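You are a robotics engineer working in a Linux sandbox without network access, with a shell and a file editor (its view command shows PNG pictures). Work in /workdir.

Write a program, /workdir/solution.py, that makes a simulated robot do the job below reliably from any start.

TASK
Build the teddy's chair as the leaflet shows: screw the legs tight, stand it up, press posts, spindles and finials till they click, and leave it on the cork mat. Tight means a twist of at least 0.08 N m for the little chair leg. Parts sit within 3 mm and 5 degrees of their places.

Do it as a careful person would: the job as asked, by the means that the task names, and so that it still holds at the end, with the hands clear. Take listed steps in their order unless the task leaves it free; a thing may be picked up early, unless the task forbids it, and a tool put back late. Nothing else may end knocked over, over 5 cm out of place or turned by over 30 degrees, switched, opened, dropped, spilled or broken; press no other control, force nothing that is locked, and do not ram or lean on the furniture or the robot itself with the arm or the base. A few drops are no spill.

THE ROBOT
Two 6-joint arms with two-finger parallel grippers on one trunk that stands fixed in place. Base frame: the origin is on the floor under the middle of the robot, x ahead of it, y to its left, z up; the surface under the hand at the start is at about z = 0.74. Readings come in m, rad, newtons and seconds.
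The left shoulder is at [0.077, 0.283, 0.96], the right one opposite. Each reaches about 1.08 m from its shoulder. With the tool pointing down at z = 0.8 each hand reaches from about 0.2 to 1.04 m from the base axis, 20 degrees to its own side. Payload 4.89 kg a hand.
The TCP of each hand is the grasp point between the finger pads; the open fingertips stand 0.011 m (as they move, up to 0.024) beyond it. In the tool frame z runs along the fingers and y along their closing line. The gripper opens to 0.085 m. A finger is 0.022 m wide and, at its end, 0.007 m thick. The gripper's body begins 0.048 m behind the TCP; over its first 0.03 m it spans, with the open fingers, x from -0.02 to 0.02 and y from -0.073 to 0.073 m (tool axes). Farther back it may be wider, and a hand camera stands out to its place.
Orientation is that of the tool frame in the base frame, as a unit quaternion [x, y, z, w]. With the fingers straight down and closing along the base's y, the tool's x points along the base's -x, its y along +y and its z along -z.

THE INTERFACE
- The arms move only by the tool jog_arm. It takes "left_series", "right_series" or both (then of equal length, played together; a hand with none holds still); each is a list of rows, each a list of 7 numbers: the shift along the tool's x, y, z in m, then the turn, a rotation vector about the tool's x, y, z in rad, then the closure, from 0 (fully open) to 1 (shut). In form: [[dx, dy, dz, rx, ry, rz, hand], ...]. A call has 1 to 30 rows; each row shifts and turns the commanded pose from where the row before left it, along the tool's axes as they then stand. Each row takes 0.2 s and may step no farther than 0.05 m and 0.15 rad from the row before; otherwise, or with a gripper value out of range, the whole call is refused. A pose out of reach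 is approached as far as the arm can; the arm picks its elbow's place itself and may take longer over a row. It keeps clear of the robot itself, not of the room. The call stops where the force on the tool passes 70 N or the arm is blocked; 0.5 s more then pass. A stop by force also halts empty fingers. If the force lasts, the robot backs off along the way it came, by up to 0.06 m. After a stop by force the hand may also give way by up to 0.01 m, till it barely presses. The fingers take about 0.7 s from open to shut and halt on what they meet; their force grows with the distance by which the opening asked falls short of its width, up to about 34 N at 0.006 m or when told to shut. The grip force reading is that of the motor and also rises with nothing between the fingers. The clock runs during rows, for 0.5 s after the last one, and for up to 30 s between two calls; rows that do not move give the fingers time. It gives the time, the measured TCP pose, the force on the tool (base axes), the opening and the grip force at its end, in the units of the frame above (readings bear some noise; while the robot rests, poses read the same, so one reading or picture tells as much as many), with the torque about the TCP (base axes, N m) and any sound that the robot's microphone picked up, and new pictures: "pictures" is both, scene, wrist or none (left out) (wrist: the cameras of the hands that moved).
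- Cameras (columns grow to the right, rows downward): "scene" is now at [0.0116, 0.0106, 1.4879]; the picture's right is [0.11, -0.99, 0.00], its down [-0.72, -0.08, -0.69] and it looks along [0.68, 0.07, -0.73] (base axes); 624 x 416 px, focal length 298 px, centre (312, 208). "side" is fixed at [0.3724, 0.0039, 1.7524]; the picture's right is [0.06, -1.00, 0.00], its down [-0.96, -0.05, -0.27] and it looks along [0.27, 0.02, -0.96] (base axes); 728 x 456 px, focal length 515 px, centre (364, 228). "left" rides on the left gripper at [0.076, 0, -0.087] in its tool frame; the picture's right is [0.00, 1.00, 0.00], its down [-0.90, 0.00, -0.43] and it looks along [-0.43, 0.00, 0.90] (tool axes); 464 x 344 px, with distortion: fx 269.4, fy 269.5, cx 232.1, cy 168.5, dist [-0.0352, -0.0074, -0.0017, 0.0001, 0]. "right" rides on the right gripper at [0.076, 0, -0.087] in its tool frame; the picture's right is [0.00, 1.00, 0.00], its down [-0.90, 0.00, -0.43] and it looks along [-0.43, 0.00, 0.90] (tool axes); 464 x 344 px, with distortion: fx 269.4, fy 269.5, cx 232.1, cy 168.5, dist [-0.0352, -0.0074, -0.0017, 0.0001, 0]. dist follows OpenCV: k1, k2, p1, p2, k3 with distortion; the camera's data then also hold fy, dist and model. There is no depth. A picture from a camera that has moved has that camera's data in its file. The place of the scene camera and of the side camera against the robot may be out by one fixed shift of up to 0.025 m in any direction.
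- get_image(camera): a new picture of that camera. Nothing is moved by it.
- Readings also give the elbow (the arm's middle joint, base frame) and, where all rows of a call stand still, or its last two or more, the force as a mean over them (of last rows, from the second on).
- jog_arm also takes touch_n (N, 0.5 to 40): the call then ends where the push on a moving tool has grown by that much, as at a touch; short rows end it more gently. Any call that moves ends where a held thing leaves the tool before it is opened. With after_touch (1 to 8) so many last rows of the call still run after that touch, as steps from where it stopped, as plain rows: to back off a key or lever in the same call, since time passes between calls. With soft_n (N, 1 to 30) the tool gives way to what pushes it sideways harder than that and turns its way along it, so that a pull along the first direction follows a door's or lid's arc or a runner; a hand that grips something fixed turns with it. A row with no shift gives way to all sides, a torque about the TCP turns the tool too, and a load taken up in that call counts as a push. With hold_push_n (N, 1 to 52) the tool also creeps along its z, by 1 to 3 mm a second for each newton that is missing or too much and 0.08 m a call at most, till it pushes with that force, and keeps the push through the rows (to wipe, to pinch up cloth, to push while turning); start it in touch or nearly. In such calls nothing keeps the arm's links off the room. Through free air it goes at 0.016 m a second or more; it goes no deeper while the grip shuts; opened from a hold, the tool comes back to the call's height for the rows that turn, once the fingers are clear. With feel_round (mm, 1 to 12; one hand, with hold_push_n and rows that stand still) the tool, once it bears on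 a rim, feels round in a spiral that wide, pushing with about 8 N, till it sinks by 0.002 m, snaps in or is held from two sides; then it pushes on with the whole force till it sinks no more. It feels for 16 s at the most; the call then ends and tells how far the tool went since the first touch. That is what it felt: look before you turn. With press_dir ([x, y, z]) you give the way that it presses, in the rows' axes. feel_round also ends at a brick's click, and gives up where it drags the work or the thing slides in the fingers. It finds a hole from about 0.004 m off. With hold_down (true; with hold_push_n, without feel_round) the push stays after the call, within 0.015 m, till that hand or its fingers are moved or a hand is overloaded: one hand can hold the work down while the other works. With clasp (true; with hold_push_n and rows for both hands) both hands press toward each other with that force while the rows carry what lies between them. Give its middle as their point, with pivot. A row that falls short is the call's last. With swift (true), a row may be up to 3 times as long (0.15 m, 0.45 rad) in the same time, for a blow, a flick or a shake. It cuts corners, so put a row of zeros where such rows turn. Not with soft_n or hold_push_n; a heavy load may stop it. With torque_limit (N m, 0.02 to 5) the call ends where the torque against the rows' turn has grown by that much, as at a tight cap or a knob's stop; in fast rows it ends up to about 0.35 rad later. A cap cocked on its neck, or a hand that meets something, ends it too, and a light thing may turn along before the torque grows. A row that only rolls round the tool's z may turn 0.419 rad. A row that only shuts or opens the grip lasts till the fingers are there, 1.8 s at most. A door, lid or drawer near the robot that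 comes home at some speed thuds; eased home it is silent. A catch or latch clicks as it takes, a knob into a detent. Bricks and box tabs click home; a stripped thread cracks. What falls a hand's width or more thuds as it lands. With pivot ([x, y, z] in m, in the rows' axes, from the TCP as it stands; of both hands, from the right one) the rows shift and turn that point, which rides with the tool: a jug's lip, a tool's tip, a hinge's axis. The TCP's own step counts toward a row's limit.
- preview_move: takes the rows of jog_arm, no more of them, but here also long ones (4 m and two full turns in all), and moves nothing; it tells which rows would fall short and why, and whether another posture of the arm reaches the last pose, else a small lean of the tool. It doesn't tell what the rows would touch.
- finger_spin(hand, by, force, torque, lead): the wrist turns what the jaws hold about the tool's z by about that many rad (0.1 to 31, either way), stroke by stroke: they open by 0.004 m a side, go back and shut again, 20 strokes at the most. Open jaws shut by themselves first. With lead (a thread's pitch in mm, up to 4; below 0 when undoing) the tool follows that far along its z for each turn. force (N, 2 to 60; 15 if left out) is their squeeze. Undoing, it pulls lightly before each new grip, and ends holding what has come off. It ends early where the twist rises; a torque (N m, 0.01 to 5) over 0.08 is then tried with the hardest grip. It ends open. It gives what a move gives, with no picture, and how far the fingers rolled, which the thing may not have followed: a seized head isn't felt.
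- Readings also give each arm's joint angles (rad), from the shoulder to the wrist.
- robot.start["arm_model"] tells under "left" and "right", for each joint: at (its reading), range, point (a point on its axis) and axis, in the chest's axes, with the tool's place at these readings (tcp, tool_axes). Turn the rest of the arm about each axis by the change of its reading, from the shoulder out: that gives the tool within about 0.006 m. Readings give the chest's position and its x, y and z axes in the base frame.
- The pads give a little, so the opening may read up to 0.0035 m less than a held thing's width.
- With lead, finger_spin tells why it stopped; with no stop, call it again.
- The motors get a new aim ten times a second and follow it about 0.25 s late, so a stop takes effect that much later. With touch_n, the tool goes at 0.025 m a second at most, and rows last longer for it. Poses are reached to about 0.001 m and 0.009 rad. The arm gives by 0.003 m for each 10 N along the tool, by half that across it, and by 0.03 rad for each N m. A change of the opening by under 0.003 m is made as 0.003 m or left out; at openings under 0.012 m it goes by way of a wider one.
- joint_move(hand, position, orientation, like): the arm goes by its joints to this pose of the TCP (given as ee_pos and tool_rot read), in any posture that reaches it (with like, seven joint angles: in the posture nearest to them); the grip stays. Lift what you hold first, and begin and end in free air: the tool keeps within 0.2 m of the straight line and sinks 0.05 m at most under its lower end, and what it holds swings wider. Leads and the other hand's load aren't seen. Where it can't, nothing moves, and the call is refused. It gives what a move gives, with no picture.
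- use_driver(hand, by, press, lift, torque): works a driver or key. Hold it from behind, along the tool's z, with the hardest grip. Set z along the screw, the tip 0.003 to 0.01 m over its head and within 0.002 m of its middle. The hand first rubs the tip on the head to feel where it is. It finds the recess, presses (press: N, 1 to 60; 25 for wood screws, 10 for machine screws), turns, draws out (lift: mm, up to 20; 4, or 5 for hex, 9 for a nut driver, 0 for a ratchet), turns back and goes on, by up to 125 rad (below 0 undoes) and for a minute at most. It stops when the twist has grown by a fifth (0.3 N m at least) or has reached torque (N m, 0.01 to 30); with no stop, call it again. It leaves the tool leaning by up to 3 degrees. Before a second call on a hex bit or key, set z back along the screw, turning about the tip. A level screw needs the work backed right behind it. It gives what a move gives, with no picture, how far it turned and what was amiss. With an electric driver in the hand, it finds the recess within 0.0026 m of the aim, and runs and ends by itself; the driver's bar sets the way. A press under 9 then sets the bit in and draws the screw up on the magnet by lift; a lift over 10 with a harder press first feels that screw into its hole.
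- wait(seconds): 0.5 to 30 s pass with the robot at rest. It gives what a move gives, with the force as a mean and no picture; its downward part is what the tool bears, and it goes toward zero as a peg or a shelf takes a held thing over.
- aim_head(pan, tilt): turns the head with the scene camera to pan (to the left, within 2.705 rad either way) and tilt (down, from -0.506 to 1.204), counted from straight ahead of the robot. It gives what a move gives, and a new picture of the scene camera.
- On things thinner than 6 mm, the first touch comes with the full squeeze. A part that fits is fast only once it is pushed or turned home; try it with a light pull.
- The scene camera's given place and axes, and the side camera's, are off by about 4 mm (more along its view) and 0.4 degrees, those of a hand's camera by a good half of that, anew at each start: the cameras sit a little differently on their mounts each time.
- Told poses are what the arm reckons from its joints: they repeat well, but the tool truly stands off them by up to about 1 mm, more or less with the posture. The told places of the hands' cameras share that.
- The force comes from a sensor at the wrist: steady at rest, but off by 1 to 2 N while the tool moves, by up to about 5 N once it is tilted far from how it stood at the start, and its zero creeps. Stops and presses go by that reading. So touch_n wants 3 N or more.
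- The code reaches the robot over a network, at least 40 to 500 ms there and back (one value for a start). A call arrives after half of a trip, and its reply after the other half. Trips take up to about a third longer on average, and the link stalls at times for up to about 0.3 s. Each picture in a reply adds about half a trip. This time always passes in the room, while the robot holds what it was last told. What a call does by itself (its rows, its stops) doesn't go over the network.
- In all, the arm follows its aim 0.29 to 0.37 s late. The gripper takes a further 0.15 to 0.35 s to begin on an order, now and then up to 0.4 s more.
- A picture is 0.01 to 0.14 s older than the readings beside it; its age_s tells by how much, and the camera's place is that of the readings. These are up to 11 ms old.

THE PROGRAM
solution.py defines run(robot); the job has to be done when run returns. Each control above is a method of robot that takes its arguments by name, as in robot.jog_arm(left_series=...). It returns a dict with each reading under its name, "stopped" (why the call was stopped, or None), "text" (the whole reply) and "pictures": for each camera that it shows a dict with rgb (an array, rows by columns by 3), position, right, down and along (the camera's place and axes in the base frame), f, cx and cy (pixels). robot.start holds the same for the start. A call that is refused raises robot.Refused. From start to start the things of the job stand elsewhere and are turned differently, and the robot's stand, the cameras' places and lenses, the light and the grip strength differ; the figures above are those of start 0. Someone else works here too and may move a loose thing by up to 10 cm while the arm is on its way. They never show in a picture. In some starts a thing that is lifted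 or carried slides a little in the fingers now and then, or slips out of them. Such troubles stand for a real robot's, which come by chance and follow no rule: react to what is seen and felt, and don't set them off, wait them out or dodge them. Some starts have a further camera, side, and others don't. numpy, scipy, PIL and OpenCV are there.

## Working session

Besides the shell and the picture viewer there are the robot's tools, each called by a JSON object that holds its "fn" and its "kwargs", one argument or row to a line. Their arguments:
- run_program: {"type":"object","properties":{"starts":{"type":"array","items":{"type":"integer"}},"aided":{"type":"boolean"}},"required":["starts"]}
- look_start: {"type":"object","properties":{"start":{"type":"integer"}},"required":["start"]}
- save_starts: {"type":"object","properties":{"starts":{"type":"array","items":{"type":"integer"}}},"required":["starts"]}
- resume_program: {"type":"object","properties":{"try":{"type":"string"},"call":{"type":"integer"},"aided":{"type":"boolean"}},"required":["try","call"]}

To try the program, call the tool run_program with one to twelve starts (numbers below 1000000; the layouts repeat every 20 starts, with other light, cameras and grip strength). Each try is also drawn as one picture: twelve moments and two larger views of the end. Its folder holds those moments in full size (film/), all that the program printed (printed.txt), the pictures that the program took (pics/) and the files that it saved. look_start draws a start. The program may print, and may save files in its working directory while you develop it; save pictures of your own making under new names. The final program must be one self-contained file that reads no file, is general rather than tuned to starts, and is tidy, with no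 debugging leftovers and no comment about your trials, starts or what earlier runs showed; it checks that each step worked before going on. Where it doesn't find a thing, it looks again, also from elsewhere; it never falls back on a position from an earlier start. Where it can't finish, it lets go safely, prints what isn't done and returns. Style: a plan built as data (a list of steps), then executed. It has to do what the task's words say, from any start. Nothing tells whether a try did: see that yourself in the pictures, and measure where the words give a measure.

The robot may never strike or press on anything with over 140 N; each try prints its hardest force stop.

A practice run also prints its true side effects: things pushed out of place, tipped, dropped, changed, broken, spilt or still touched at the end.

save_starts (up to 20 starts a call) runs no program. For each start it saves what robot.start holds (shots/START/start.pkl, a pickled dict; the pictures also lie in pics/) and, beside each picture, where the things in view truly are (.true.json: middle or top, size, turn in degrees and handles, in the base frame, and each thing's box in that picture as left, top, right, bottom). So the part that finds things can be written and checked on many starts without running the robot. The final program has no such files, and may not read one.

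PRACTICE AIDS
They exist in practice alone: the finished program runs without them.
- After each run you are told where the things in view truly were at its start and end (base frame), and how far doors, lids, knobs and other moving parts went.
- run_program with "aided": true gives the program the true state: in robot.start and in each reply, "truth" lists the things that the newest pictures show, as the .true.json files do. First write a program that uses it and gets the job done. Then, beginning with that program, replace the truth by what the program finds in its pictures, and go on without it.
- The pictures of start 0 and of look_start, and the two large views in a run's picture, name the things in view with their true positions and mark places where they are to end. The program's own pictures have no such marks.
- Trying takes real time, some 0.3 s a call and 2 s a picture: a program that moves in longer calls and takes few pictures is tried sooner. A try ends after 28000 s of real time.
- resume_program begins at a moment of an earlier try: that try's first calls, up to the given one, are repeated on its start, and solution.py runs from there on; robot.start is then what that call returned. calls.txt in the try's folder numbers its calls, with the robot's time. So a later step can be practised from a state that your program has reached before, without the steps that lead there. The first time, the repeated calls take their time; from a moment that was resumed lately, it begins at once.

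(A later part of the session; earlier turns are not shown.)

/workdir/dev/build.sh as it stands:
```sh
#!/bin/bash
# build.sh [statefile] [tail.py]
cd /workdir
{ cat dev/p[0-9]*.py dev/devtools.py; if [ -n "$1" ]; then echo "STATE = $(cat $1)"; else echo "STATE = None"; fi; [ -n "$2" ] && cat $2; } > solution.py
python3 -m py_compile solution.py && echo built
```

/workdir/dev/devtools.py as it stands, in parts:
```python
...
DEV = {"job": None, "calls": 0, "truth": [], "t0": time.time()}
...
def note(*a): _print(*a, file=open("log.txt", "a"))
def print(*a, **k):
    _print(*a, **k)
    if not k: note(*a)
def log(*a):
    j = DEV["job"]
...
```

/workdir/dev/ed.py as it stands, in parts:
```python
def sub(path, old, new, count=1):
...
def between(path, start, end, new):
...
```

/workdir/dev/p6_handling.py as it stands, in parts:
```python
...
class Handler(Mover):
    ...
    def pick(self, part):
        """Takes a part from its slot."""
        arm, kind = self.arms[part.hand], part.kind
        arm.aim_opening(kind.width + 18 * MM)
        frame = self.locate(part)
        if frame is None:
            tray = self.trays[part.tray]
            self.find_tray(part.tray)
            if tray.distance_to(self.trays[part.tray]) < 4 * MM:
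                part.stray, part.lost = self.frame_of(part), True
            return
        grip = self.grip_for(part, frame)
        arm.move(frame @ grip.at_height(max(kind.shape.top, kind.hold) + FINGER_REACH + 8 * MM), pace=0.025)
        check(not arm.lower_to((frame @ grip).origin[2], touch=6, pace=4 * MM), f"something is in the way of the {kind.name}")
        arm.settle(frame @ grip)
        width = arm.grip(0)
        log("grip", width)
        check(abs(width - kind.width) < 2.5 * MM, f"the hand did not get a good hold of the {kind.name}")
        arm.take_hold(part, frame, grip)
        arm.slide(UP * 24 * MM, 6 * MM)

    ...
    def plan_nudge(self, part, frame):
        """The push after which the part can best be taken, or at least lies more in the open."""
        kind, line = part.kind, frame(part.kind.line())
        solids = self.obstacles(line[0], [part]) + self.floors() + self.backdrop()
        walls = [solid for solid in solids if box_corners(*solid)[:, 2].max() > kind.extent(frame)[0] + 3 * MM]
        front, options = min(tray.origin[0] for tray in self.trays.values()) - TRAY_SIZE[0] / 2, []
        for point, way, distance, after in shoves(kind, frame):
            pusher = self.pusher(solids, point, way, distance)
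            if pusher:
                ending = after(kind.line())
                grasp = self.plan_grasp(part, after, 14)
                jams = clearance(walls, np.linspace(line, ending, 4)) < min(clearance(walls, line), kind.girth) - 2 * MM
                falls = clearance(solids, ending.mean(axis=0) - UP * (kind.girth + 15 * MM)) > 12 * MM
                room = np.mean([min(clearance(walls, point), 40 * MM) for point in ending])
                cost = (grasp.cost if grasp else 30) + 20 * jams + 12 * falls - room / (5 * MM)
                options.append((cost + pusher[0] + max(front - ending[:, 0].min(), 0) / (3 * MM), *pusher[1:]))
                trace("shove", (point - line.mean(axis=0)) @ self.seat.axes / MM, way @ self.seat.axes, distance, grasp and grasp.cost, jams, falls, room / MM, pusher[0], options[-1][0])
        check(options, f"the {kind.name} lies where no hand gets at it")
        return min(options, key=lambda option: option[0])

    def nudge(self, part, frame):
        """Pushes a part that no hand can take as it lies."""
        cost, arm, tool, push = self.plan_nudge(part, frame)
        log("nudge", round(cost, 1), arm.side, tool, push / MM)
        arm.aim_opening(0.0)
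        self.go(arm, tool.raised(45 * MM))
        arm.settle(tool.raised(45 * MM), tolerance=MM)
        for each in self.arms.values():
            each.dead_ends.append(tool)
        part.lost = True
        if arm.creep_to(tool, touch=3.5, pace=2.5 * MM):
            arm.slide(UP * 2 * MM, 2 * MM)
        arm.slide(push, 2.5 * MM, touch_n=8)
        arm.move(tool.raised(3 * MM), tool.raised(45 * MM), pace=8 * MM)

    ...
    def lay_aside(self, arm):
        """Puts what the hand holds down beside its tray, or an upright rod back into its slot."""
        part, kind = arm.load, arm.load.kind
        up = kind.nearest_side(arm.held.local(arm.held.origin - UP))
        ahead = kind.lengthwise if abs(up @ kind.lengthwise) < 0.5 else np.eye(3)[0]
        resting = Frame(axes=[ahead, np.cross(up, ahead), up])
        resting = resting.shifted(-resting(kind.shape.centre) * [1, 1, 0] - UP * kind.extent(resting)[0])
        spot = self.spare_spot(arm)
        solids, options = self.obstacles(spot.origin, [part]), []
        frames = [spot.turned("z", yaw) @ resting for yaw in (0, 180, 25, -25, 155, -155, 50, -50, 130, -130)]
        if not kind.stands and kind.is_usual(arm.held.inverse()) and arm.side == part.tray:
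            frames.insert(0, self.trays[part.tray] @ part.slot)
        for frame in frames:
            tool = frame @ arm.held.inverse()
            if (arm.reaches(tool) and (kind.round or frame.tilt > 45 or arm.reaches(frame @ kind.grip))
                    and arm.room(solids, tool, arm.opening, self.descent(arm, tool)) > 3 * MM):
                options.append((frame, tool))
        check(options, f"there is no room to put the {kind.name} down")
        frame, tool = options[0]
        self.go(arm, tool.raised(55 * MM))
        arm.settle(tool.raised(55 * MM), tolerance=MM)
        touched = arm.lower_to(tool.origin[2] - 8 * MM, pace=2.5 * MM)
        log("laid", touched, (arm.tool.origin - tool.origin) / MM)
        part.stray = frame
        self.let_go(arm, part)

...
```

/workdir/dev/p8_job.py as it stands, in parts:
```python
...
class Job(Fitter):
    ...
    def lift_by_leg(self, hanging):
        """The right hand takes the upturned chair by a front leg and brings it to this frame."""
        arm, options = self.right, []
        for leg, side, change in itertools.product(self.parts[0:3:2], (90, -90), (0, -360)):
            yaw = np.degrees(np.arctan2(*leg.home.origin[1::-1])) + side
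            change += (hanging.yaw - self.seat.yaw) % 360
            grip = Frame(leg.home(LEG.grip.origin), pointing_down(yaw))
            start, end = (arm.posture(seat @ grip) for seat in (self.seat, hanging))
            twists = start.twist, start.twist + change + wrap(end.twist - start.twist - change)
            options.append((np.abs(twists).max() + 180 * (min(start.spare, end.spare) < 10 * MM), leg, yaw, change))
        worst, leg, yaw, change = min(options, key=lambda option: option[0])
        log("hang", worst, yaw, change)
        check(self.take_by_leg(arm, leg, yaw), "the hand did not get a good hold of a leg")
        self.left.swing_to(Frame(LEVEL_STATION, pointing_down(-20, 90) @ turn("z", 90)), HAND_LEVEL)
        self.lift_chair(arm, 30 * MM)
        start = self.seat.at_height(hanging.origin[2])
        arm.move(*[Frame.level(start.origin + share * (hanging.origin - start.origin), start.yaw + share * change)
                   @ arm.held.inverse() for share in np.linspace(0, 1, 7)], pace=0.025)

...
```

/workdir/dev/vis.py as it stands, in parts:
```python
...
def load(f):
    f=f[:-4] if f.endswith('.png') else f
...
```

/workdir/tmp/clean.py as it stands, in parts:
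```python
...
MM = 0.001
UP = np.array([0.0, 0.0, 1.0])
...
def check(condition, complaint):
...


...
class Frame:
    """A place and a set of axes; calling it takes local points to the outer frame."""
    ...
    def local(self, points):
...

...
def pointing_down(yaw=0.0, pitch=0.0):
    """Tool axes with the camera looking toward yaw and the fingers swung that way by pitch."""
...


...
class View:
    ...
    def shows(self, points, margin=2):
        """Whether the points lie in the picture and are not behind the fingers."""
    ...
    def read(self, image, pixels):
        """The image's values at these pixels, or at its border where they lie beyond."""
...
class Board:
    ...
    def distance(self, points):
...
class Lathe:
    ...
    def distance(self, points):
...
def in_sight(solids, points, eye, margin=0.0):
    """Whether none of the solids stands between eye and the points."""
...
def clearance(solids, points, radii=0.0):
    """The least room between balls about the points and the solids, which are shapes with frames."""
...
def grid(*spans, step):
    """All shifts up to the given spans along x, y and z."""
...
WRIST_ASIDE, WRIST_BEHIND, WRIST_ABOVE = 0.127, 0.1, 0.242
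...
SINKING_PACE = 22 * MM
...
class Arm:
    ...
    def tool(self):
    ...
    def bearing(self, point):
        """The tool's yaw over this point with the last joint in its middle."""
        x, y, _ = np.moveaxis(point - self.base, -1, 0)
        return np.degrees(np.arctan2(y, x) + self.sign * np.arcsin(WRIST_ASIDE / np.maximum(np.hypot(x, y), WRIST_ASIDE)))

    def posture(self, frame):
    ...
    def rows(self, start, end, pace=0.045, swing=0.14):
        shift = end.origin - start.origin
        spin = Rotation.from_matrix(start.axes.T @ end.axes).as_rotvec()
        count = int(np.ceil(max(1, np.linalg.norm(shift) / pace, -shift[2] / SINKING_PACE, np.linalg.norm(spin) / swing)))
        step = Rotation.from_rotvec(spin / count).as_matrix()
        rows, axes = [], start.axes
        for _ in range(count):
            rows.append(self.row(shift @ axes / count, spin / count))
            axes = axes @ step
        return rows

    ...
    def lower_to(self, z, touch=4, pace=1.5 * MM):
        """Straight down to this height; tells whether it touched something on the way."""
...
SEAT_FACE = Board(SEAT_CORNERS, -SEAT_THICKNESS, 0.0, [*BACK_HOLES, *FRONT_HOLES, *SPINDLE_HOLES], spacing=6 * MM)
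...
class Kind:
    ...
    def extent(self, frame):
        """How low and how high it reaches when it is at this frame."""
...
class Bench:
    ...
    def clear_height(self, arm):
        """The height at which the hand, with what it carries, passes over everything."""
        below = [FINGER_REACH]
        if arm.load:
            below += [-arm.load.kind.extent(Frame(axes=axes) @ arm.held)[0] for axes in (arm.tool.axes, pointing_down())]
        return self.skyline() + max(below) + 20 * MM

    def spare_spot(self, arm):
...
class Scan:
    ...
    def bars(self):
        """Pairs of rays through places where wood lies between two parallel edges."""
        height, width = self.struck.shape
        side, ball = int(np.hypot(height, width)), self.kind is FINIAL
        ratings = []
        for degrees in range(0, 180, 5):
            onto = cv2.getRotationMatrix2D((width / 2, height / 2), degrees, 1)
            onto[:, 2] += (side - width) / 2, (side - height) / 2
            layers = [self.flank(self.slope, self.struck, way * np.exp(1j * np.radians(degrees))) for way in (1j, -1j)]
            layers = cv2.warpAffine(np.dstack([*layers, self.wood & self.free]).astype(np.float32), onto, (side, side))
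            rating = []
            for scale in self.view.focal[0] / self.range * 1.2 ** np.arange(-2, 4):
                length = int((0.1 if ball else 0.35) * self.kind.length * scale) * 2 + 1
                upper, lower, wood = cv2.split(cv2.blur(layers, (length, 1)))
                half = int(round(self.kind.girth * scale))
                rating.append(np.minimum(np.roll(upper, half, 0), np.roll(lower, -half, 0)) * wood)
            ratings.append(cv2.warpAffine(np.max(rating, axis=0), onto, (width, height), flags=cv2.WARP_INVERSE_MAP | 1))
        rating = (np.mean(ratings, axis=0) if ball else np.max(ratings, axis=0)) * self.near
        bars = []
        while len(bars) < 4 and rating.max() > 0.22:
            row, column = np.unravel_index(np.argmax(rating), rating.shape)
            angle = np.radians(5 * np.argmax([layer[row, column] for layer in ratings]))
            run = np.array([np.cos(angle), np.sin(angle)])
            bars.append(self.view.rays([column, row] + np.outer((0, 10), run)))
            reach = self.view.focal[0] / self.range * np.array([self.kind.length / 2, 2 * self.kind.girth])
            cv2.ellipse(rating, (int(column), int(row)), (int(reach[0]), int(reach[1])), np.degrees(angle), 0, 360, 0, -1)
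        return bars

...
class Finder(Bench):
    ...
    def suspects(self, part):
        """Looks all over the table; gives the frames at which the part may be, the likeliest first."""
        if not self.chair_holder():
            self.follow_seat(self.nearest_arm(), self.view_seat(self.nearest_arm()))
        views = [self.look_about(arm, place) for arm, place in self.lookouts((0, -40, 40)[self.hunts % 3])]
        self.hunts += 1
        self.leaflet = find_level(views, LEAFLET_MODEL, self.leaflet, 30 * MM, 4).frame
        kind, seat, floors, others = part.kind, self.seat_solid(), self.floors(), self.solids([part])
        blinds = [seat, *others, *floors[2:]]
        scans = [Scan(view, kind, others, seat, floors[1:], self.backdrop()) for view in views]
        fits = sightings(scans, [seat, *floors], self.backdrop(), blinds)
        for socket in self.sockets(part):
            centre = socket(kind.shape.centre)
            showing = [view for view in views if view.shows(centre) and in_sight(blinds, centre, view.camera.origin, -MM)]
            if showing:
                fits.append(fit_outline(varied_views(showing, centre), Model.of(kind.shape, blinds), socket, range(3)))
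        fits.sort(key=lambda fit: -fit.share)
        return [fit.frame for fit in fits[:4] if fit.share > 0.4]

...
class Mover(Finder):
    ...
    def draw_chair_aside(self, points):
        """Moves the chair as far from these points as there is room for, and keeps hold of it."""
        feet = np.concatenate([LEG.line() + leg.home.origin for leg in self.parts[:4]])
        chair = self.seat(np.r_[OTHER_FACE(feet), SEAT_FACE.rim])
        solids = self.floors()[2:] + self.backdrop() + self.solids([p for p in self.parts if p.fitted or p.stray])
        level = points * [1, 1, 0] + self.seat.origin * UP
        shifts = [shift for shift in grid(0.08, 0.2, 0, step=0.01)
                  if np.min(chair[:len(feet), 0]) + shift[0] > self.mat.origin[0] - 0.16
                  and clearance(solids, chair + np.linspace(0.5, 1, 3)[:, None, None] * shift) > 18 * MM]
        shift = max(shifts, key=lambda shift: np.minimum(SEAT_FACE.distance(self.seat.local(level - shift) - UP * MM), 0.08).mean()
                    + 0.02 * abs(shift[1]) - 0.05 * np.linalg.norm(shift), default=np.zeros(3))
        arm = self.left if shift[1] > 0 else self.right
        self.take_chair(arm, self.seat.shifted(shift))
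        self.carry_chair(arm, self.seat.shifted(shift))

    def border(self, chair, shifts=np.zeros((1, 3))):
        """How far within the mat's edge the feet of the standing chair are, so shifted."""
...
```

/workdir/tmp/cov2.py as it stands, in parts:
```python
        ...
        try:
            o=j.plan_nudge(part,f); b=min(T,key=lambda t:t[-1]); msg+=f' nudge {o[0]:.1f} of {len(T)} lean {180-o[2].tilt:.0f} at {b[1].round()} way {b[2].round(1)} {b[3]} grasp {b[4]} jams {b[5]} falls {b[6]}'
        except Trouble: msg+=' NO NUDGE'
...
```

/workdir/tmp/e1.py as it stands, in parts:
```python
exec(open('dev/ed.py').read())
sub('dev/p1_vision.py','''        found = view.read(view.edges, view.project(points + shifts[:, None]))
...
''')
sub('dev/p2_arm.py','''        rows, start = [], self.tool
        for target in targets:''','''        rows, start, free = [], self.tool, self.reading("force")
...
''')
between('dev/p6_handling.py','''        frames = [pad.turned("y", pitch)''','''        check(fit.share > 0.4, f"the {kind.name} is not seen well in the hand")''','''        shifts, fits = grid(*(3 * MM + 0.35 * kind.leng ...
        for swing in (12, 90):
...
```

```bash
cd /workdir && python3 - <<'EOF'
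exec(open('dev/ed.py').read())
sub('dev/p2_arm.py','''        return np.degrees(np.arctan2(y, x) + self.sign * np.arcsin(WRIST_ASIDE / np.maximum(np.hypot(x, y), WRIST_ASIDE)))
''','''        offset = np.arcsin(WRIST_ASIDE / np.maximum(np.hypot(x, y), WRIST_ASIDE))
        return np.degrees(np.arctan2(y, x) + self.sign * offset)
''')
sub('dev/p2_arm.py','''        count = int(np.ceil(max(1, np.linalg.norm(shift) / pace, -shift[2] / SINKING_PACE, np.linalg.norm(spin) / swing)))
''','''        needs = 1, np.linalg.norm(shift) / pace, -shift[2] / SINKING_PACE, np.linalg.norm(spin) / swing
        count = int(np.ceil(max(needs)))
''')
sub('dev/p4_bench.py','''            below += [-arm.load.kind.extent(Frame(axes=axes) @ arm.held)[0] for axes in (arm.tool.axes, pointing_down())]
''','''            below += [-arm.load.kind.extent(Frame(axes=axes) @ arm.held)[0]
                      for axes in (arm.tool.axes, pointing_down())]
''')
sub('dev/p4z_scan.py','''            ratings.append(cv2.warpAffine(np.max(rating, axis=0), onto, (width, height), flags=cv2.WARP_INVERSE_MAP | 1))
''','''            ratings.append(cv2.warpAffine(np.max(rating, axis=0), cv2.invertAffineTransform(onto), (width, height)))
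''')
sub('dev/p4z_scan.py','''            cv2.ellipse(rating, (int(column), int(row)), (int(reach[0]), int(reach[1])), np.degrees(angle), 0, 360, 0, -1)
''','''            cv2.ellipse(rating, (int(column), int(row)), reach.astype(int).tolist(), np.degrees(angle), 0, 360, 0, -1)
''')
sub('dev/p5_search.py','''            showing = [view for view in views if view.shows(centre) and in_sight(blinds, centre, view.camera.origin, -MM)]
''','''            showing = [view for view in views
                       if view.shows(centre) and in_sight(blinds, centre, view.camera.origin, -MM)]
''')
between('dev/p5z_mover.py','''        level = points * [1, 1, 0] + self.seat.origin * UP
''','''        arm = self.left if shift[1] > 0''','''        shifts = [shift for shift in grid(0.08, 0.2, 0, step=0.01)
                  if np.min(chair[:len(feet), 0]) + shift[0] > self.mat.origin[0] - 0.16
                  and clearance(solids, chair + np.linspace(0.5, 1, 3)[:, None, None] * shift) > 18 * MM]

        def merit(shift):
            room = SEAT_FACE.distance(self.seat.local(points - shift) * [1, 1, 0] - UP * MM)
            return np.minimum(room, 0.08).mean() + 0.02 * abs(shift[1]) - 0.05 * np.linalg.norm(shift)

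        shift = max(shifts, key=merit, default=np.zeros(3))
''')
sub('dev/p6_handling.py','''        check(not arm.lower_to((frame @ grip).origin[2], touch=6, pace=4 * MM), f"something is in the way of the {kind.name}")
''','''        check(not arm.lower_to((frame @ grip).origin[2], touch=6, pace=4 * MM),
              f"something is in the way of the {kind.name}")
''')
sub('dev/p6_handling.py','''        return min(options, key=lambda option: option[0])

    def nudge''','''        return min(options, key=lambda option: option[0])[1:]

    def nudge''')
sub('dev/p6_handling.py','cost, arm, tool, push = self.plan_nudge(part, frame)','arm, tool, push = self.plan_nudge(part, frame)')
sub('dev/p6_handling.py','log("nudge", round(cost, 1), arm.side, tool, push / MM)','log("nudge", arm.side, tool, push / MM)')
sub('dev/p6_handling.py','touched = arm.lower_to(tool.origin[2] - 8 * MM, pace=2.5 * MM)','arm.lower_to(tool.origin[2] - 8 * MM, pace=2.5 * MM)')
sub('dev/p6_handling.py','log("laid", touched, ','log("laid", ')
sub('dev/p8_job.py','worst, leg, yaw, change = min(','_, leg, yaw, change = min(')
sub('dev/p8_job.py','log("hang", worst, yaw','log("hang", yaw')
sub('tmp/cov2.py',"{o[0]:.1f} of {len(T)} lean {180-o[2].tilt:.0f}","of {len(T)} lean {180-o[1].tilt:.0f}")
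sub('tmp/cov3.py',"{o[0]:.1f} of {len(T)} lean {180-o[2].tilt:.0f}","of {len(T)} lean {180-o[1].tilt:.0f}")
EOF
python3 dev/final.py tmp/clean.py; python3 dev/lint.py tmp/clean.py
python3 - <<'EOF'
import cv2, numpy as np
r=np.random.rand(344,464).astype(np.float32); reach=np.array([20.4,5.2])
cv2.ellipse(r,(10,20),reach.astype(int).tolist(),30.,0,360,0,-1); print(r[20,10])
onto=cv2.getRotationMatrix2D((232,172),35,1); big=cv2.GaussianBlur(np.random.rand(577,577).astype(np.float32),(0,0),2)
print(np.abs(cv2.warpAffine(big,onto,(464,344),flags=cv2.WARP_INVERSE_MAP|1)-cv2.warpAffine(big,cv2.invertAffineTransform(onto),(464,344))).max())
EOF
cat > tmp/tail.py <<'EOF'
def _setup(job):
    import zlib
    seed = zlib.crc32(np.asarray(job.body.robot.start["pictures"]["scene"]["rgb"]).tobytes()) + 2
    rng = np.random.default_rng(seed)
    ks = [rng.integers(6, 10), rng.integers(10, 13), rng.integers(13, 16)]
    DEV["drops"] = {int(k): float(rng.uniform(0.8, 1.0)) for k in ks}
    note("DROPS", DEV["drops"])
DEV["setup"] = _setup
EOF
bash dev/build.sh "" tmp/tail.py; python3 dev/lint.py; mkdir -p dev_bak_028 && cp dev/*.py dev_bak_028/
```

```text
attributes never read set()
tmp/clean.py 2405 lines
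unknown attributes set()
0.0
0.0
built
unknown attributes set()
```

```bash
cd /workdir && python3 dev/final.py && python3 dev/lint.py && cp solution.py tmp/clean_028.py
```

```text
attributes never read set()
/workdir/solution.py 2405 lines
unknown attributes set()
```

{"fn": "run_program", "kwargs": {
  "starts": [45,46,47,48,49,50,51,52,53,54,55,56],
  "aided": false
}}

```text
start 45: the program ran to its end; ended at 1557 s after 684 calls; force stops 0; side effects: none; picture: runs/028_start45/film.png
truly, at the start (base frame, m): cork mat top [0.766, 0.034, 0.744], turned -111.0 degrees; little chair seat middle [0.766, 0.034, 0.753], turned 69.0 degrees; armrest middle [0.769, 0.294, 0.773], turned -74.0 degrees; armrest middle [0.659, 0.354, 0.773], turned 16.0 degrees; top rail middle [0.63, -0.305, 0.777], turned -90.0 degrees; little chair leg middle [0.774, 0.423, 0.818], turned -74.0 degrees; little chair leg middle [0.792, 0.361, 0.818], turned -74.0 degrees; little chair leg middle [0.712, 0.405, 0.818], turned -74.0 degrees; little chair leg middle [0.729, 0.343, 0.818], turned -74.0 degrees; back post middle [0.81, -0.245, 0.824], turned -90.0 degrees; back post middle [0.81, -0.365, 0.824], turned -90.0 degrees; short arm post middle [0.695, -0.245, 0.789], turned -90.0 degrees; short arm post middle [0.695, -0.365, 0.789], turned -90.0 degrees; back spindle middle [0.753, -0.245, 0.821], turned -90.0 degrees; back spindle middle [0.78, -0.305, 0.821], turned -90.0 degrees; back spindle middle [0.753, -0.365, 0.821], turned -90.0 degrees
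truly, at the end (base frame, m): cork mat top [0.768, 0.035, 0.744], turned -111.0 degrees; little chair seat middle [0.739, 0.009, 0.878], turned 69.0 degrees; armrest middle [0.756, 0.073, 0.952], turned 70.0 degrees; armrest middle [0.709, -0.051, 0.952], turned 69.0 degrees; top rail middle [0.685, 0.029, 1.029], turned 69.0 degrees; little chair leg middle [0.717, 0.069, 0.811], turned -119.0 degrees; little chair leg middle [0.761, -0.051, 0.811], turned -113.0 degrees; little chair leg middle [0.683, -0.021, 0.811], turned -121.0 degrees; little chair leg middle [0.795, 0.039, 0.811], turned -122.0 degrees; back post middle [0.708, 0.091, 0.951], turned -111.0 degrees; back post middle [0.661, -0.032, 0.951], turned -111.0 degrees; short arm post middle [0.795, 0.058, 0.916], turned 160.0 degrees; short arm post middle [0.748, -0.065, 0.916], turned -21.0 degrees; back spindle middle [0.696, 0.06, 0.949], turned -21.0 degrees; back spindle middle [0.673, 0.0, 0.949], turned -109.0 degrees; back spindle middle [0.685, 0.03, 0.949], turned 158.0 degrees
press in part 12 (spindle): the spindle did not go in
press in part 12 (spindle): the spindle did not go in
press in part 13 (spindle): the right arm does not get to [ 0.672 -0.     1.033]: it bears on something
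press in part 13 (spindle): the right arm does not get to [0.673 0.    1.151]: it bears on something
The chair is built and stands on the mat.

start 46: the program ran to its end; ended at 1320 s after 524 calls; force stops 0; side effects: none; picture: runs/028_start46/film.png
truly, at the start (base frame, m): cork mat top [0.664, -0.036, 0.744], turned -106.0 degrees; little chair seat middle [0.664, -0.036, 0.753], turned 74.0 degrees; armrest middle [0.739, 0.224, 0.773], turned -92.0 degrees; armrest middle [0.653, 0.316, 0.773], turned -2.0 degrees; top rail middle [0.58, -0.355, 0.777], turned -90.0 degrees; little chair leg middle [0.784, 0.346, 0.818], turned -92.0 degrees; little chair leg middle [0.782, 0.281, 0.818], turned -92.0 degrees; little chair leg middle [0.719, 0.348, 0.818], turned -92.0 degrees; little chair leg middle [0.717, 0.283, 0.818], turned -92.0 degrees; back post middle [0.76, -0.295, 0.824], turned -90.0 degrees; back post middle [0.76, -0.415, 0.824], turned -90.0 degrees; short arm post middle [0.645, -0.295, 0.789], turned -90.0 degrees; short arm post middle [0.645, -0.415, 0.789], turned -90.0 degrees; back spindle middle [0.703, -0.295, 0.821], turned -90.0 degrees; back spindle middle [0.73, -0.355, 0.821], turned -90.0 degrees; back spindle middle [0.703, -0.415, 0.821], turned -90.0 degrees
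truly, at the end (base frame, m): cork mat top [0.667, -0.037, 0.744], turned -107.0 degrees; little chair seat middle [0.667, -0.037, 0.878], turned 75.0 degrees; armrest middle [0.678, 0.029, 0.952], turned 74.0 degrees; armrest middle [0.644, -0.098, 0.952], turned 75.0 degrees; top rail middle [0.611, -0.021, 1.029], turned 75.0 degrees; little chair leg middle [0.64, 0.02, 0.811], turned -112.0 degrees; little chair leg middle [0.695, -0.095, 0.811], turned -113.0 degrees; little chair leg middle [0.614, -0.072, 0.811], turned -114.0 degrees; little chair leg middle [0.72, -0.002, 0.811], turned -111.0 degrees; back post middle [0.629, 0.042, 0.951], turned -105.0 degrees; back post middle [0.594, -0.085, 0.951], turned -105.0 degrees; short arm post middle [0.719, 0.017, 0.916], turned 165.0 degrees; short arm post middle [0.683, -0.11, 0.916], turned -16.0 degrees; back spindle middle [0.62, 0.009, 0.949], turned -15.0 degrees; back spindle middle [0.603, -0.053, 0.949], turned -16.0 degrees; back spindle middle [0.611, -0.022, 0.949], turned -15.0 degrees
screw in part 1 (leg): the leg did not go in
The chair is built and stands on the mat.

start 47: the program ran to its end; ended at 1203 s after 523 calls; force stops 0; side effects: none; picture: runs/028_start47/film.png
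truly, at the start (base frame, m): cork mat top [0.76, -0.009, 0.744], turned -109.0 degrees; little chair seat middle [0.76, -0.009, 0.753], turned 71.0 degrees; armrest middle [0.802, 0.271, 0.773], turned -94.0 degrees; armrest middle [0.718, 0.365, 0.773], turned -4.0 degrees; top rail middle [0.68, -0.305, 0.777], turned -90.0 degrees; little chair leg middle [0.85, 0.391, 0.818], turned -94.0 degrees; little chair leg middle [0.846, 0.326, 0.818], turned -94.0 degrees; little chair leg middle [0.785, 0.395, 0.818], turned -94.0 degrees; little chair leg middle [0.781, 0.33, 0.818], turned -94.0 degrees; back post middle [0.86, -0.245, 0.824], turned -90.0 degrees; back post middle [0.86, -0.365, 0.824], turned -90.0 degrees; short arm post middle [0.745, -0.245, 0.789], turned -90.0 degrees; short arm post middle [0.745, -0.365, 0.789], turned -90.0 degrees; back spindle middle [0.803, -0.245, 0.821], turned -90.0 degrees; back spindle middle [0.83, -0.305, 0.821], turned -90.0 degrees; back spindle middle [0.803, -0.365, 0.821], turned -90.0 degrees
truly, at the end (base frame, m): cork mat top [0.762, -0.009, 0.744], turned -109.0 degrees; little chair seat middle [0.753, -0.02, 0.878], turned 69.0 degrees; armrest middle [0.771, 0.044, 0.952], turned 69.0 degrees; armrest middle [0.723, -0.08, 0.952], turned 69.0 degrees; top rail middle [0.699, 0.001, 1.029], turned 69.0 degrees; little chair leg middle [0.731, 0.04, 0.811], turned -118.0 degrees; little chair leg middle [0.775, -0.08, 0.811], turned -119.0 degrees; little chair leg middle [0.697, -0.05, 0.811], turned -119.0 degrees; little chair leg middle [0.809, 0.009, 0.811], turned -119.0 degrees; back post middle [0.723, 0.062, 0.951], turned -111.0 degrees; back post middle [0.675, -0.061, 0.951], turned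 -112.0 degrees; short arm post middle [0.809, 0.029, 0.916], turned 159.0 degrees; short arm post middle [0.762, -0.094, 0.916], turned -21.0 degrees; back spindle middle [0.71, 0.03, 0.949], turned -21.0 degrees; back spindle middle [0.687, -0.029, 0.949], turned -25.0 degrees; back spindle middle [0.699, 0.001, 0.949], turned -21.0 degrees
The chair is built and stands on the mat.

start 48: the program ran to its end; ended at 1199 s after 579 calls; force stops 0; side effects: none; picture: runs/028_start48/film.png
truly, at the start (base frame, m): cork mat top [0.744, -0.089, 0.744], turned -73.0 degrees; little chair seat middle [0.744, -0.089, 0.753], turned 107.0 degrees; armrest middle [0.778, 0.192, 0.773], turned -98.0 degrees; armrest middle [0.7, 0.292, 0.773], turned -8.0 degrees; top rail middle [0.63, -0.405, 0.777], turned -90.0 degrees; little chair leg middle [0.834, 0.309, 0.818], turned -98.0 degrees; little chair leg middle [0.825, 0.244, 0.818], turned -98.0 degrees; little chair leg middle [0.769, 0.317, 0.818], turned -98.0 degrees; little chair leg middle [0.761, 0.253, 0.818], turned -98.0 degrees; back post middle [0.81, -0.345, 0.824], turned -90.0 degrees; back post middle [0.81, -0.465, 0.824], turned -90.0 degrees; short arm post middle [0.695, -0.345, 0.789], turned -90.0 degrees; short arm post middle [0.695, -0.465, 0.789], turned -90.0 degrees; back spindle middle [0.753, -0.345, 0.821], turned -90.0 degrees; back spindle middle [0.78, -0.405, 0.821], turned -90.0 degrees; back spindle middle [0.753, -0.465, 0.821], turned -90.0 degrees
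truly, at the end (base frame, m): cork mat top [0.728, -0.131, 0.744], turned -74.0 degrees; little chair seat middle [0.736, -0.068, 0.878], turned 53.0 degrees; armrest middle [0.77, -0.012, 0.952], turned 54.0 degrees; armrest middle [0.691, -0.118, 0.952], turned 53.0 degrees; top rail middle [0.689, -0.034, 1.029], turned 53.0 degrees; little chair leg middle [0.731, -0.005, 0.811], turned -133.0 degrees; little chair leg middle [0.741, -0.132, 0.811], turned -134.0 degrees; little chair leg middle [0.673, -0.082, 0.811], turned -133.0 degrees; little chair leg middle [0.798, -0.055, 0.811], turned -134.0 degrees; back post middle [0.728, 0.019, 0.951], turned -126.0 degrees; back post middle [0.65, -0.087, 0.951], turned -127.0 degrees; short arm post middle [0.803, -0.036, 0.916], turned 144.0 degrees; short arm post middle [0.724, -0.142, 0.916], turned -36.0 degrees; back spindle middle [0.708, -0.008, 0.949], turned -37.0 degrees; back spindle middle [0.67, -0.059, 0.949], turned -36.0 degrees; back spindle middle [0.689, -0.034, 0.949], turned -37.0 degrees
bring the seat within reach: the seat has moved
screw in part 3 (leg): the leg did not go in
The chair is built and stands on the mat.

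start 49: the program ran to its end; ended at 1038 s after 525 calls; force stops 0; side effects: none; picture: runs/028_start49/film.png
truly, at the start (base frame, m): cork mat top [0.708, -0.089, 0.744], turned -76.0 degrees; little chair seat middle [0.708, -0.089, 0.753], turned 104.0 degrees; armrest middle [0.801, 0.18, 0.773], turned -78.0 degrees; armrest middle [0.695, 0.247, 0.773], turned 12.0 degrees; top rail middle [0.63, -0.405, 0.777], turned -90.0 degrees; little chair leg middle [0.814, 0.308, 0.818], turned -78.0 degrees; little chair leg middle [0.828, 0.245, 0.818], turned -78.0 degrees; little chair leg middle [0.751, 0.295, 0.818], turned -78.0 degrees; little chair leg middle [0.764, 0.231, 0.818], turned -78.0 degrees; back post middle [0.81, -0.345, 0.824], turned -90.0 degrees; back post middle [0.81, -0.465, 0.824], turned -90.0 degrees; short arm post middle [0.695, -0.345, 0.789], turned -90.0 degrees; short arm post middle [0.695, -0.465, 0.789], turned -90.0 degrees; back spindle middle [0.753, -0.345, 0.821], turned -90.0 degrees; back spindle middle [0.78, -0.405, 0.821], turned -90.0 degrees; back spindle middle [0.753, -0.465, 0.821], turned -90.0 degrees
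truly, at the end (base frame, m): cork mat top [0.71, -0.089, 0.744], turned -76.0 degrees; little chair seat middle [0.708, -0.07, 0.878], turned 73.0 degrees; armrest middle [0.72, -0.004, 0.952], turned 73.0 degrees; armrest middle [0.682, -0.13, 0.952], turned 73.0 degrees; top rail middle [0.653, -0.053, 1.029], turned 73.0 degrees; little chair leg middle [0.681, -0.012, 0.811], turned -116.0 degrees; little chair leg middle [0.734, -0.128, 0.811], turned -115.0 degrees; little chair leg middle [0.654, -0.104, 0.811], turned -113.0 degrees; little chair leg middle [0.762, -0.036, 0.811], turned -114.0 degrees; back post middle [0.671, 0.01, 0.951], turned -107.0 degrees; back post middle [0.633, -0.116, 0.951], turned -107.0 degrees; short arm post middle [0.76, -0.017, 0.916], turned 163.0 degrees; short arm post middle [0.722, -0.143, 0.916], turned -17.0 degrees; back spindle middle [0.661, -0.022, 0.949], turned -17.0 degrees; back spindle middle [0.643, -0.084, 0.949], turned -17.0 degrees; back spindle middle [0.652, -0.053, 0.949], turned -17.0 degrees
The chair is built and stands on the mat.

start 50: the program ran to its end; ended at 1173 s after 525 calls; force stops 0; side effects: none; picture: runs/028_start50/film.png
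truly, at the start (base frame, m): cork mat top [0.743, -0.044, 0.744], turned -90.0 degrees; little chair seat middle [0.743, -0.044, 0.753], turned 90.0 degrees; armrest middle [0.825, 0.232, 0.773], turned -83.0 degrees; armrest middle [0.724, 0.308, 0.773], turned 7.0 degrees; top rail middle [0.68, -0.355, 0.777], turned -90.0 degrees; little chair leg middle [0.848, 0.359, 0.818], turned -83.0 degrees; little chair leg middle [0.857, 0.295, 0.818], turned -83.0 degrees; little chair leg middle [0.784, 0.351, 0.818], turned -83.0 degrees; little chair leg middle [0.792, 0.286, 0.818], turned -83.0 degrees; back post middle [0.86, -0.295, 0.824], turned -90.0 degrees; back post middle [0.86, -0.415, 0.824], turned -90.0 degrees; short arm post middle [0.745, -0.295, 0.789], turned -90.0 degrees; short arm post middle [0.745, -0.415, 0.789], turned -90.0 degrees; back spindle middle [0.803, -0.295, 0.821], turned -90.0 degrees; back spindle middle [0.83, -0.355, 0.821], turned -90.0 degrees; back spindle middle [0.803, -0.415, 0.821], turned -90.0 degrees
truly, at the end (base frame, m): cork mat top [0.746, -0.044, 0.744], turned -90.0 degrees; little chair seat middle [0.748, -0.027, 0.878], turned 69.0 degrees; armrest middle [0.765, 0.038, 0.952], turned 69.0 degrees; armrest middle [0.717, -0.085, 0.952], turned 69.0 degrees; top rail middle [0.694, -0.005, 1.029], turned 69.0 degrees; little chair leg middle [0.726, 0.033, 0.811], turned -118.0 degrees; little chair leg middle [0.769, -0.087, 0.811], turned -121.0 degrees; little chair leg middle [0.691, -0.056, 0.811], turned -119.0 degrees; little chair leg middle [0.804, 0.003, 0.811], turned -119.0 degrees; back post middle [0.718, 0.056, 0.951], turned -110.0 degrees; back post middle [0.67, -0.067, 0.951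], turned -111.0 degrees; short arm post middle [0.804, 0.022, 0.916], turned 159.0 degrees; short arm post middle [0.756, -0.101, 0.916], turned -21.0 degrees; back spindle middle [0.705, 0.024, 0.949], turned -21.0 degrees; back spindle middle [0.682, -0.035, 0.949], turned -21.0 degrees; back spindle middle [0.694, -0.006, 0.949], turned -21.0 degrees
screw in part 3 (leg): the leg did not go in
The chair is built and stands on the mat.

start 51: the program ran to its end; ended at 2984 s after 1132 calls; force stops 0; side effects: wc finial1 on the floor; picture: runs/028_start51/film.png
truly, at the start (base frame, m): cork mat top [0.66, -0.006, 0.744], turned -111.0 degrees; little chair seat middle [0.66, -0.006, 0.753], turned 69.0 degrees; armrest middle [0.751, 0.299, 0.773], turned -80.0 degrees; armrest middle [0.647, 0.37, 0.773], turned 10.0 degrees; top rail middle [0.58, -0.305, 0.777], turned -90.0 degrees; little chair leg middle [0.769, 0.427, 0.818], turned -80.0 degrees; little chair leg middle [0.78, 0.363, 0.818], turned -80.0 degrees; little chair leg middle [0.705, 0.416, 0.818], turned -80.0 degrees; little chair leg middle [0.716, 0.352, 0.818], turned -80.0 degrees; back post middle [0.76, -0.245, 0.824], turned -90.0 degrees; back post middle [0.76, -0.365, 0.824], turned -90.0 degrees; short arm post middle [0.645, -0.245, 0.789], turned -90.0 degrees; short arm post middle [0.645, -0.365, 0.789], turned -90.0 degrees; back spindle middle [0.703, -0.245, 0.821], turned -90.0 degrees; back spindle middle [0.73, -0.305, 0.821], turned -90.0 degrees; back spindle middle [0.703, -0.365, 0.821], turned -90.0 degrees
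truly, at the end (base frame, m): cork mat top [0.661, -0.006, 0.744], turned -111.0 degrees; little chair seat middle [0.665, -0.006, 0.878], turned 68.0 degrees; armrest middle [0.684, 0.057, 0.952], turned -112.0 degrees; armrest middle [0.635, -0.065, 0.952], turned 68.0 degrees; top rail middle [0.616, 0.016, 1.036], turned 70.0 degrees; little chair leg middle [0.644, 0.054, 0.811], turned -119.0 degrees; little chair leg middle [0.686, -0.066, 0.811], turned -122.0 degrees; little chair leg middle [0.608, -0.035, 0.811], turned -122.0 degrees; little chair leg middle [0.722, 0.022, 0.811], turned -120.0 degrees; back post middle [0.636, 0.077, 0.951], turned -112.0 degrees; back post middle [0.587, -0.046, 0.951], turned -112.0 degrees; short arm post middle [0.723, 0.042, 0.916], turned 158.0 degrees; short arm post middle [0.673, -0.081, 0.916], turned -22.0 degrees; back spindle middle [0.624, 0.045, 0.949], turned -22.0 degrees; back spindle middle [0.599, -0.014, 0.949], turned -22.0 degrees; back spindle middle [0.612, 0.016, 0.949], turned -23.0 degrees
put on part 10 (armrest): the left hand lost what it held
put on part 10 (armrest): the left hand lost what it held
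put on part 10 (armrest): something is in the way of the armrest
put on part 14 (top rail): the top rail did not go in
press in part 15 (finial): the finial lies where no hand gets at it
press in part 15 (finial): the finial is not to be found
press in part 15 (finial): the right arm does not get to [ 0.224 -0.375  0.799]: out of reach
press in part 15 (finial): the finial is not to be found
press in part 15 (finial): the hand did not get a good hold of the finial
press in part 15 (finial): the right arm does not get to [ 0.211 -0.37   0.797]: out of reach
press in part 15 (finial): the finial is not to be found
press in part 15 (finial): the left arm does not get to [0.711 0.09  0.955]: it bears on something
press in part 15 (finial): the right arm does not get to [ 0.196 -0.389  0.797]: out of reach
press in part 15 (finial): the finial is not to be found
Not done: press in part 15 (finial); press in part 16 (finial); look the chair over

start 52: the program ran to its end; ended at 1623 s after 724 calls; force stops 0; side effects: none; picture: runs/028_start52/film.png
truly, at the start (base frame, m): cork mat top [0.644, 0.027, 0.744], turned -107.0 degrees; little chair seat middle [0.644, 0.027, 0.753], turned 73.0 degrees; armrest middle [0.754, 0.288, 0.773], turned -69.0 degrees; armrest middle [0.639, 0.339, 0.773], turned 21.0 degrees; top rail middle [0.58, -0.305, 0.777], turned -90.0 degrees; little chair leg middle [0.748, 0.418, 0.818], turned -69.0 degrees; little chair leg middle [0.771, 0.357, 0.818], turned -69.0 degrees; little chair leg middle [0.687, 0.395, 0.818], turned -69.0 degrees; little chair leg middle [0.71, 0.334, 0.818], turned -69.0 degrees; back post middle [0.76, -0.245, 0.824], turned -90.0 degrees; back post middle [0.76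, -0.365, 0.824], turned -90.0 degrees; short arm post middle [0.645, -0.245, 0.789], turned -90.0 degrees; short arm post middle [0.645, -0.365, 0.789], turned -90.0 degrees; back spindle middle [0.703, -0.245, 0.821], turned -90.0 degrees; back spindle middle [0.73, -0.305, 0.821], turned -90.0 degrees; back spindle middle [0.703, -0.365, 0.821], turned -90.0 degrees
truly, at the end (base frame, m): cork mat top [0.648, 0.027, 0.744], turned -107.0 degrees; little chair seat middle [0.648, 0.026, 0.878], turned 68.0 degrees; armrest middle [0.667, 0.09, 0.952], turned 67.0 degrees; armrest middle [0.617, -0.033, 0.952], turned 67.0 degrees; top rail middle [0.595, 0.048, 1.029], turned 68.0 degrees; little chair leg middle [0.627, 0.086, 0.811], turned -32.0 degrees; little chair leg middle [0.669, -0.035, 0.811], turned -122.0 degrees; little chair leg middle [0.591, -0.003, 0.811], turned -121.0 degrees; little chair leg middle [0.705, 0.054, 0.811], turned -119.0 degrees; back post middle [0.619, 0.109, 0.951], turned -112.0 degrees; back post middle [0.569, -0.014, 0.951], turned -21.0 degrees; short arm post middle [0.705, 0.073, 0.916], turned 158.0 degrees; short arm post middle [0.655, -0.049, 0.916], turned -23.0 degrees; back spindle middle [0.606, 0.077, 0.949], turned -22.0 degrees; back spindle middle [0.582, 0.018, 0.949], turned -22.0 degrees; back spindle middle [0.594, 0.048, 0.949], turned -23.0 degrees
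screw in part 4 (leg): the leg did not go in
press in part 6 (back post): the back post did not go in
press in part 6 (back post): the back post has swung round in the fingers
press in part 6 (back post): the back post did not go in
press in part 6 (back post): the back post is not seen well in the hand
press in part 6 (back post): the back post did not go in
press in part 6 (back post): the back post did not go in
press in part 6 (back post): the back post did not go in
The chair is built and stands on the mat.

start 53: the program ran to its end; ended at 1119 s after 533 calls; force stops 0; side effects: none; picture: runs/028_start53/film.png
truly, at the start (base frame, m): cork mat top [0.759, 0.011, 0.744], turned -71.0 degrees; little chair seat middle [0.759, 0.011, 0.753], turned 109.0 degrees; armrest middle [0.792, 0.262, 0.773], turned -102.0 degrees; armrest middle [0.722, 0.367, 0.773], turned -12.0 degrees; top rail middle [0.63, -0.355, 0.777], turned -90.0 degrees; little chair leg middle [0.856, 0.374, 0.818], turned -102.0 degrees; little chair leg middle [0.843, 0.311, 0.818], turned -102.0 degrees; little chair leg middle [0.793, 0.388, 0.818], turned -102.0 degrees; little chair leg middle [0.779, 0.324, 0.818], turned -102.0 degrees; back post middle [0.81, -0.295, 0.824], turned -90.0 degrees; back post middle [0.81, -0.415, 0.824], turned -90.0 degrees; short arm post middle [0.695, -0.295, 0.789], turned -90.0 degrees; short arm post middle [0.695, -0.415, 0.789], turned -90.0 degrees; back spindle middle [0.753, -0.295, 0.821], turned -90.0 degrees; back spindle middle [0.78, -0.355, 0.821], turned -90.0 degrees; back spindle middle [0.753, -0.415, 0.821], turned -90.0 degrees
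truly, at the end (base frame, m): cork mat top [0.761, 0.011, 0.744], turned -71.0 degrees; little chair seat middle [0.744, 0.017, 0.878], turned 96.0 degrees; armrest middle [0.731, 0.083, 0.952], turned 96.0 degrees; armrest middle [0.745, -0.049, 0.952], turned 96.0 degrees; top rail middle [0.687, 0.011, 1.029], turned 96.0 degrees; little chair leg middle [0.698, 0.06, 0.811], turned -89.0 degrees; little chair leg middle [0.791, -0.026, 0.811], turned -91.0 degrees; little chair leg middle [0.708, -0.035, 0.811], turned -90.0 degrees; little chair leg middle [0.781, 0.069, 0.811], turned -91.0 degrees; back post middle [0.68, 0.077, 0.951], turned -83.0 degrees; back post middle [0.694, -0.055, 0.951], turned -84.0 degrees; short arm post middle [0.772, 0.087, 0.916], turned -174.0 degrees; short arm post middle [0.786, -0.045, 0.916], turned 6.0 degrees; back spindle middle [0.683, 0.043, 0.949], turned 6.0 degrees; back spindle middle [0.69, -0.021, 0.949], turned 6.0 degrees; back spindle middle [0.687, 0.011, 0.949], turned 4.0 degrees
The chair is built and stands on the mat.

start 54: the program ran to its end; ended at 1181 s after 506 calls; force stops 0; side effects: none; picture: runs/028_start54/film.png
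truly, at the start (base frame, m): cork mat top [0.642, -0.025, 0.744], turned -75.0 degrees; little chair seat middle [0.642, -0.025, 0.753], turned 105.0 degrees; armrest middle [0.747, 0.238, 0.773], turned -72.0 degrees; armrest middle [0.634, 0.294, 0.773], turned 18.0 degrees; top rail middle [0.58, -0.355, 0.777], turned -90.0 degrees; little chair leg middle [0.746, 0.367, 0.818], turned -72.0 degrees; little chair leg middle [0.766, 0.306, 0.818], turned -72.0 degrees; little chair leg middle [0.684, 0.347, 0.818], turned -72.0 degrees; little chair leg middle [0.705, 0.285, 0.818], turned -72.0 degrees; back post middle [0.76, -0.295, 0.824], turned -90.0 degrees; back post middle [0.76, -0.415, 0.824], turned -90.0 degrees; short arm post middle [0.645, -0.295, 0.789], turned -90.0 degrees; short arm post middle [0.645, -0.415, 0.789], turned -90.0 degrees; back spindle middle [0.703, -0.295, 0.821], turned -90.0 degrees; back spindle middle [0.73, -0.355, 0.821], turned -90.0 degrees; back spindle middle [0.703, -0.415, 0.821], turned -90.0 degrees
truly, at the end (base frame, m): cork mat top [0.645, -0.025, 0.744], turned -75.0 degrees; little chair seat middle [0.646, -0.026, 0.878], turned 95.0 degrees; armrest middle [0.634, 0.039, 0.952], turned 94.0 degrees; armrest middle [0.645, -0.092, 0.952], turned 95.0 degrees; top rail middle [0.588, -0.031, 1.029], turned 95.0 degrees; little chair leg middle [0.6, 0.018, 0.811], turned -94.0 degrees; little chair leg middle [0.692, -0.071, 0.811], turned -95.0 degrees; little chair leg middle [0.608, -0.078, 0.811], turned -93.0 degrees; little chair leg middle [0.684, 0.025, 0.811], turned -93.0 degrees; back post middle [0.583, 0.035, 0.951], turned -86.0 degrees; back post middle [0.594, -0.097, 0.951],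 turned -85.0 degrees; short arm post middle [0.676, 0.042, 0.916], turned -175.0 degrees; short arm post middle [0.687, -0.089, 0.916], turned 5.0 degrees; back spindle middle [0.586, 0.001, 0.949], turned 4.0 degrees; back spindle middle [0.591, -0.063, 0.949], turned 5.0 degrees; back spindle middle [0.588, -0.031, 0.949], turned 5.0 degrees
The chair is built and stands on the mat.

start 55: the program ran to its end; ended at 1182 s after 535 calls; force stops 0; side effects: none; picture: runs/028_start55/film.png
truly, at the start (base frame, m): cork mat top [0.655, -0.01, 0.744], turned -69.0 degrees; little chair seat middle [0.655, -0.01, 0.753], turned 111.0 degrees; armrest middle [0.69, 0.224, 0.773], turned -99.0 degrees; armrest middle [0.615, 0.325, 0.773], turned -9.0 degrees; top rail middle [0.58, -0.355, 0.777], turned -90.0 degrees; little chair leg middle [0.748, 0.339, 0.818], turned -99.0 degrees; little chair leg middle [0.738, 0.275, 0.818], turned -99.0 degrees; little chair leg middle [0.684, 0.349, 0.818], turned -99.0 degrees; little chair leg middle [0.674, 0.285, 0.818], turned -99.0 degrees; back post middle [0.76, -0.295, 0.824], turned -90.0 degrees; back post middle [0.76, -0.415, 0.824], turned -90.0 degrees; short arm post middle [0.645, -0.295, 0.789], turned -90.0 degrees; short arm post middle [0.645, -0.415, 0.789], turned -90.0 degrees; back spindle middle [0.703, -0.295, 0.821], turned -90.0 degrees; back spindle middle [0.73, -0.355, 0.821], turned -90.0 degrees; back spindle middle [0.703, -0.415, 0.821], turned -90.0 degrees
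truly, at the end (base frame, m): cork mat top [0.658, -0.01, 0.744], turned -69.0 degrees; little chair seat middle [0.657, -0.011, 0.878], turned 95.0 degrees; armrest middle [0.644, 0.054, 0.952], turned 95.0 degrees; armrest middle [0.656, -0.077, 0.952], turned 95.0 degrees; top rail middle [0.599, -0.016, 1.029], turned 95.0 degrees; little chair leg middle [0.611, 0.033, 0.811], turned -93.0 degrees; little chair leg middle [0.703, -0.055, 0.811], turned -95.0 degrees; little chair leg middle [0.619, -0.062, 0.811], turned -91.0 degrees; little chair leg middle [0.695, 0.04, 0.811], turned -94.0 degrees; back post middle [0.594, 0.05, 0.951], turned -85.0 degrees; back post middle [0.605, -0.082, 0.951], turned -86.0 degrees; short arm post middle [0.686, 0.058, 0.916], turned -175.0 degrees; short arm post middle [0.697, -0.074, 0.916], turned 4.0 degrees; back spindle middle [0.596, 0.016, 0.949], turned 5.0 degrees; back spindle middle [0.602, -0.048, 0.949], turned 6.0 degrees; back spindle middle [0.599, -0.016, 0.949], turned 5.0 degrees
The chair is built and stands on the mat.

start 56: the program ran to its end; ended at 1089 s after 521 calls; force stops 0; side effects: none; picture: runs/028_start56/film.png
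truly, at the start (base frame, m): cork mat top [0.663, -0.054, 0.744], turned -104.0 degrees; little chair seat middle [0.663, -0.054, 0.753], turned 76.0 degrees; armrest middle [0.728, 0.207, 0.773], turned -100.0 degrees; armrest middle [0.655, 0.31, 0.773], turned -10.0 degrees; top rail middle [0.58, -0.405, 0.777], turned -90.0 degrees; little chair leg middle [0.788, 0.322, 0.818], turned -100.0 degrees; little chair leg middle [0.777, 0.258, 0.818], turned -100.0 degrees; little chair leg middle [0.724, 0.333, 0.818], turned -100.0 degrees; little chair leg middle [0.713, 0.269, 0.818], turned -100.0 degrees; back post middle [0.76, -0.345, 0.824], turned -90.0 degrees; back post middle [0.76, -0.465, 0.824], turned -90.0 degrees; short arm post middle [0.645, -0.345, 0.789], turned -90.0 degrees; short arm post middle [0.645, -0.465, 0.789], turned -90.0 degrees; back spindle middle [0.703, -0.345, 0.821], turned -90.0 degrees; back spindle middle [0.73, -0.405, 0.821], turned -90.0 degrees; back spindle middle [0.703, -0.465, 0.821], turned -90.0 degrees
truly, at the end (base frame, m): cork mat top [0.665, -0.054, 0.744], turned -104.0 degrees; little chair seat middle [0.664, -0.054, 0.878], turned 75.0 degrees; armrest middle [0.675, 0.011, 0.952], turned 75.0 degrees; armrest middle [0.64, -0.116, 0.952], turned 75.0 degrees; top rail middle [0.608, -0.039, 1.029], turned 75.0 degrees; little chair leg middle [0.636, 0.003, 0.811], turned -113.0 degrees; little chair leg middle [0.692, -0.111, 0.811], turned -114.0 degrees; little chair leg middle [0.611, -0.09, 0.811], turned -115.0 degrees; little chair leg middle [0.717, -0.019, 0.811], turned -111.0 degrees; back post middle [0.625, 0.025, 0.951], turned -105.0 degrees; back post middle [0.591, -0.103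, 0.951], turned -106.0 degrees; short arm post middle [0.715, 0.0, 0.916], turned 165.0 degrees; short arm post middle [0.68, -0.127, 0.916], turned -15.0 degrees; back spindle middle [0.616, -0.008, 0.949], turned -15.0 degrees; back spindle middle [0.6, -0.07, 0.949], turned -15.0 degrees; back spindle middle [0.608, -0.039, 0.949], turned -15.0 degrees
The chair is built and stands on the mat.
```

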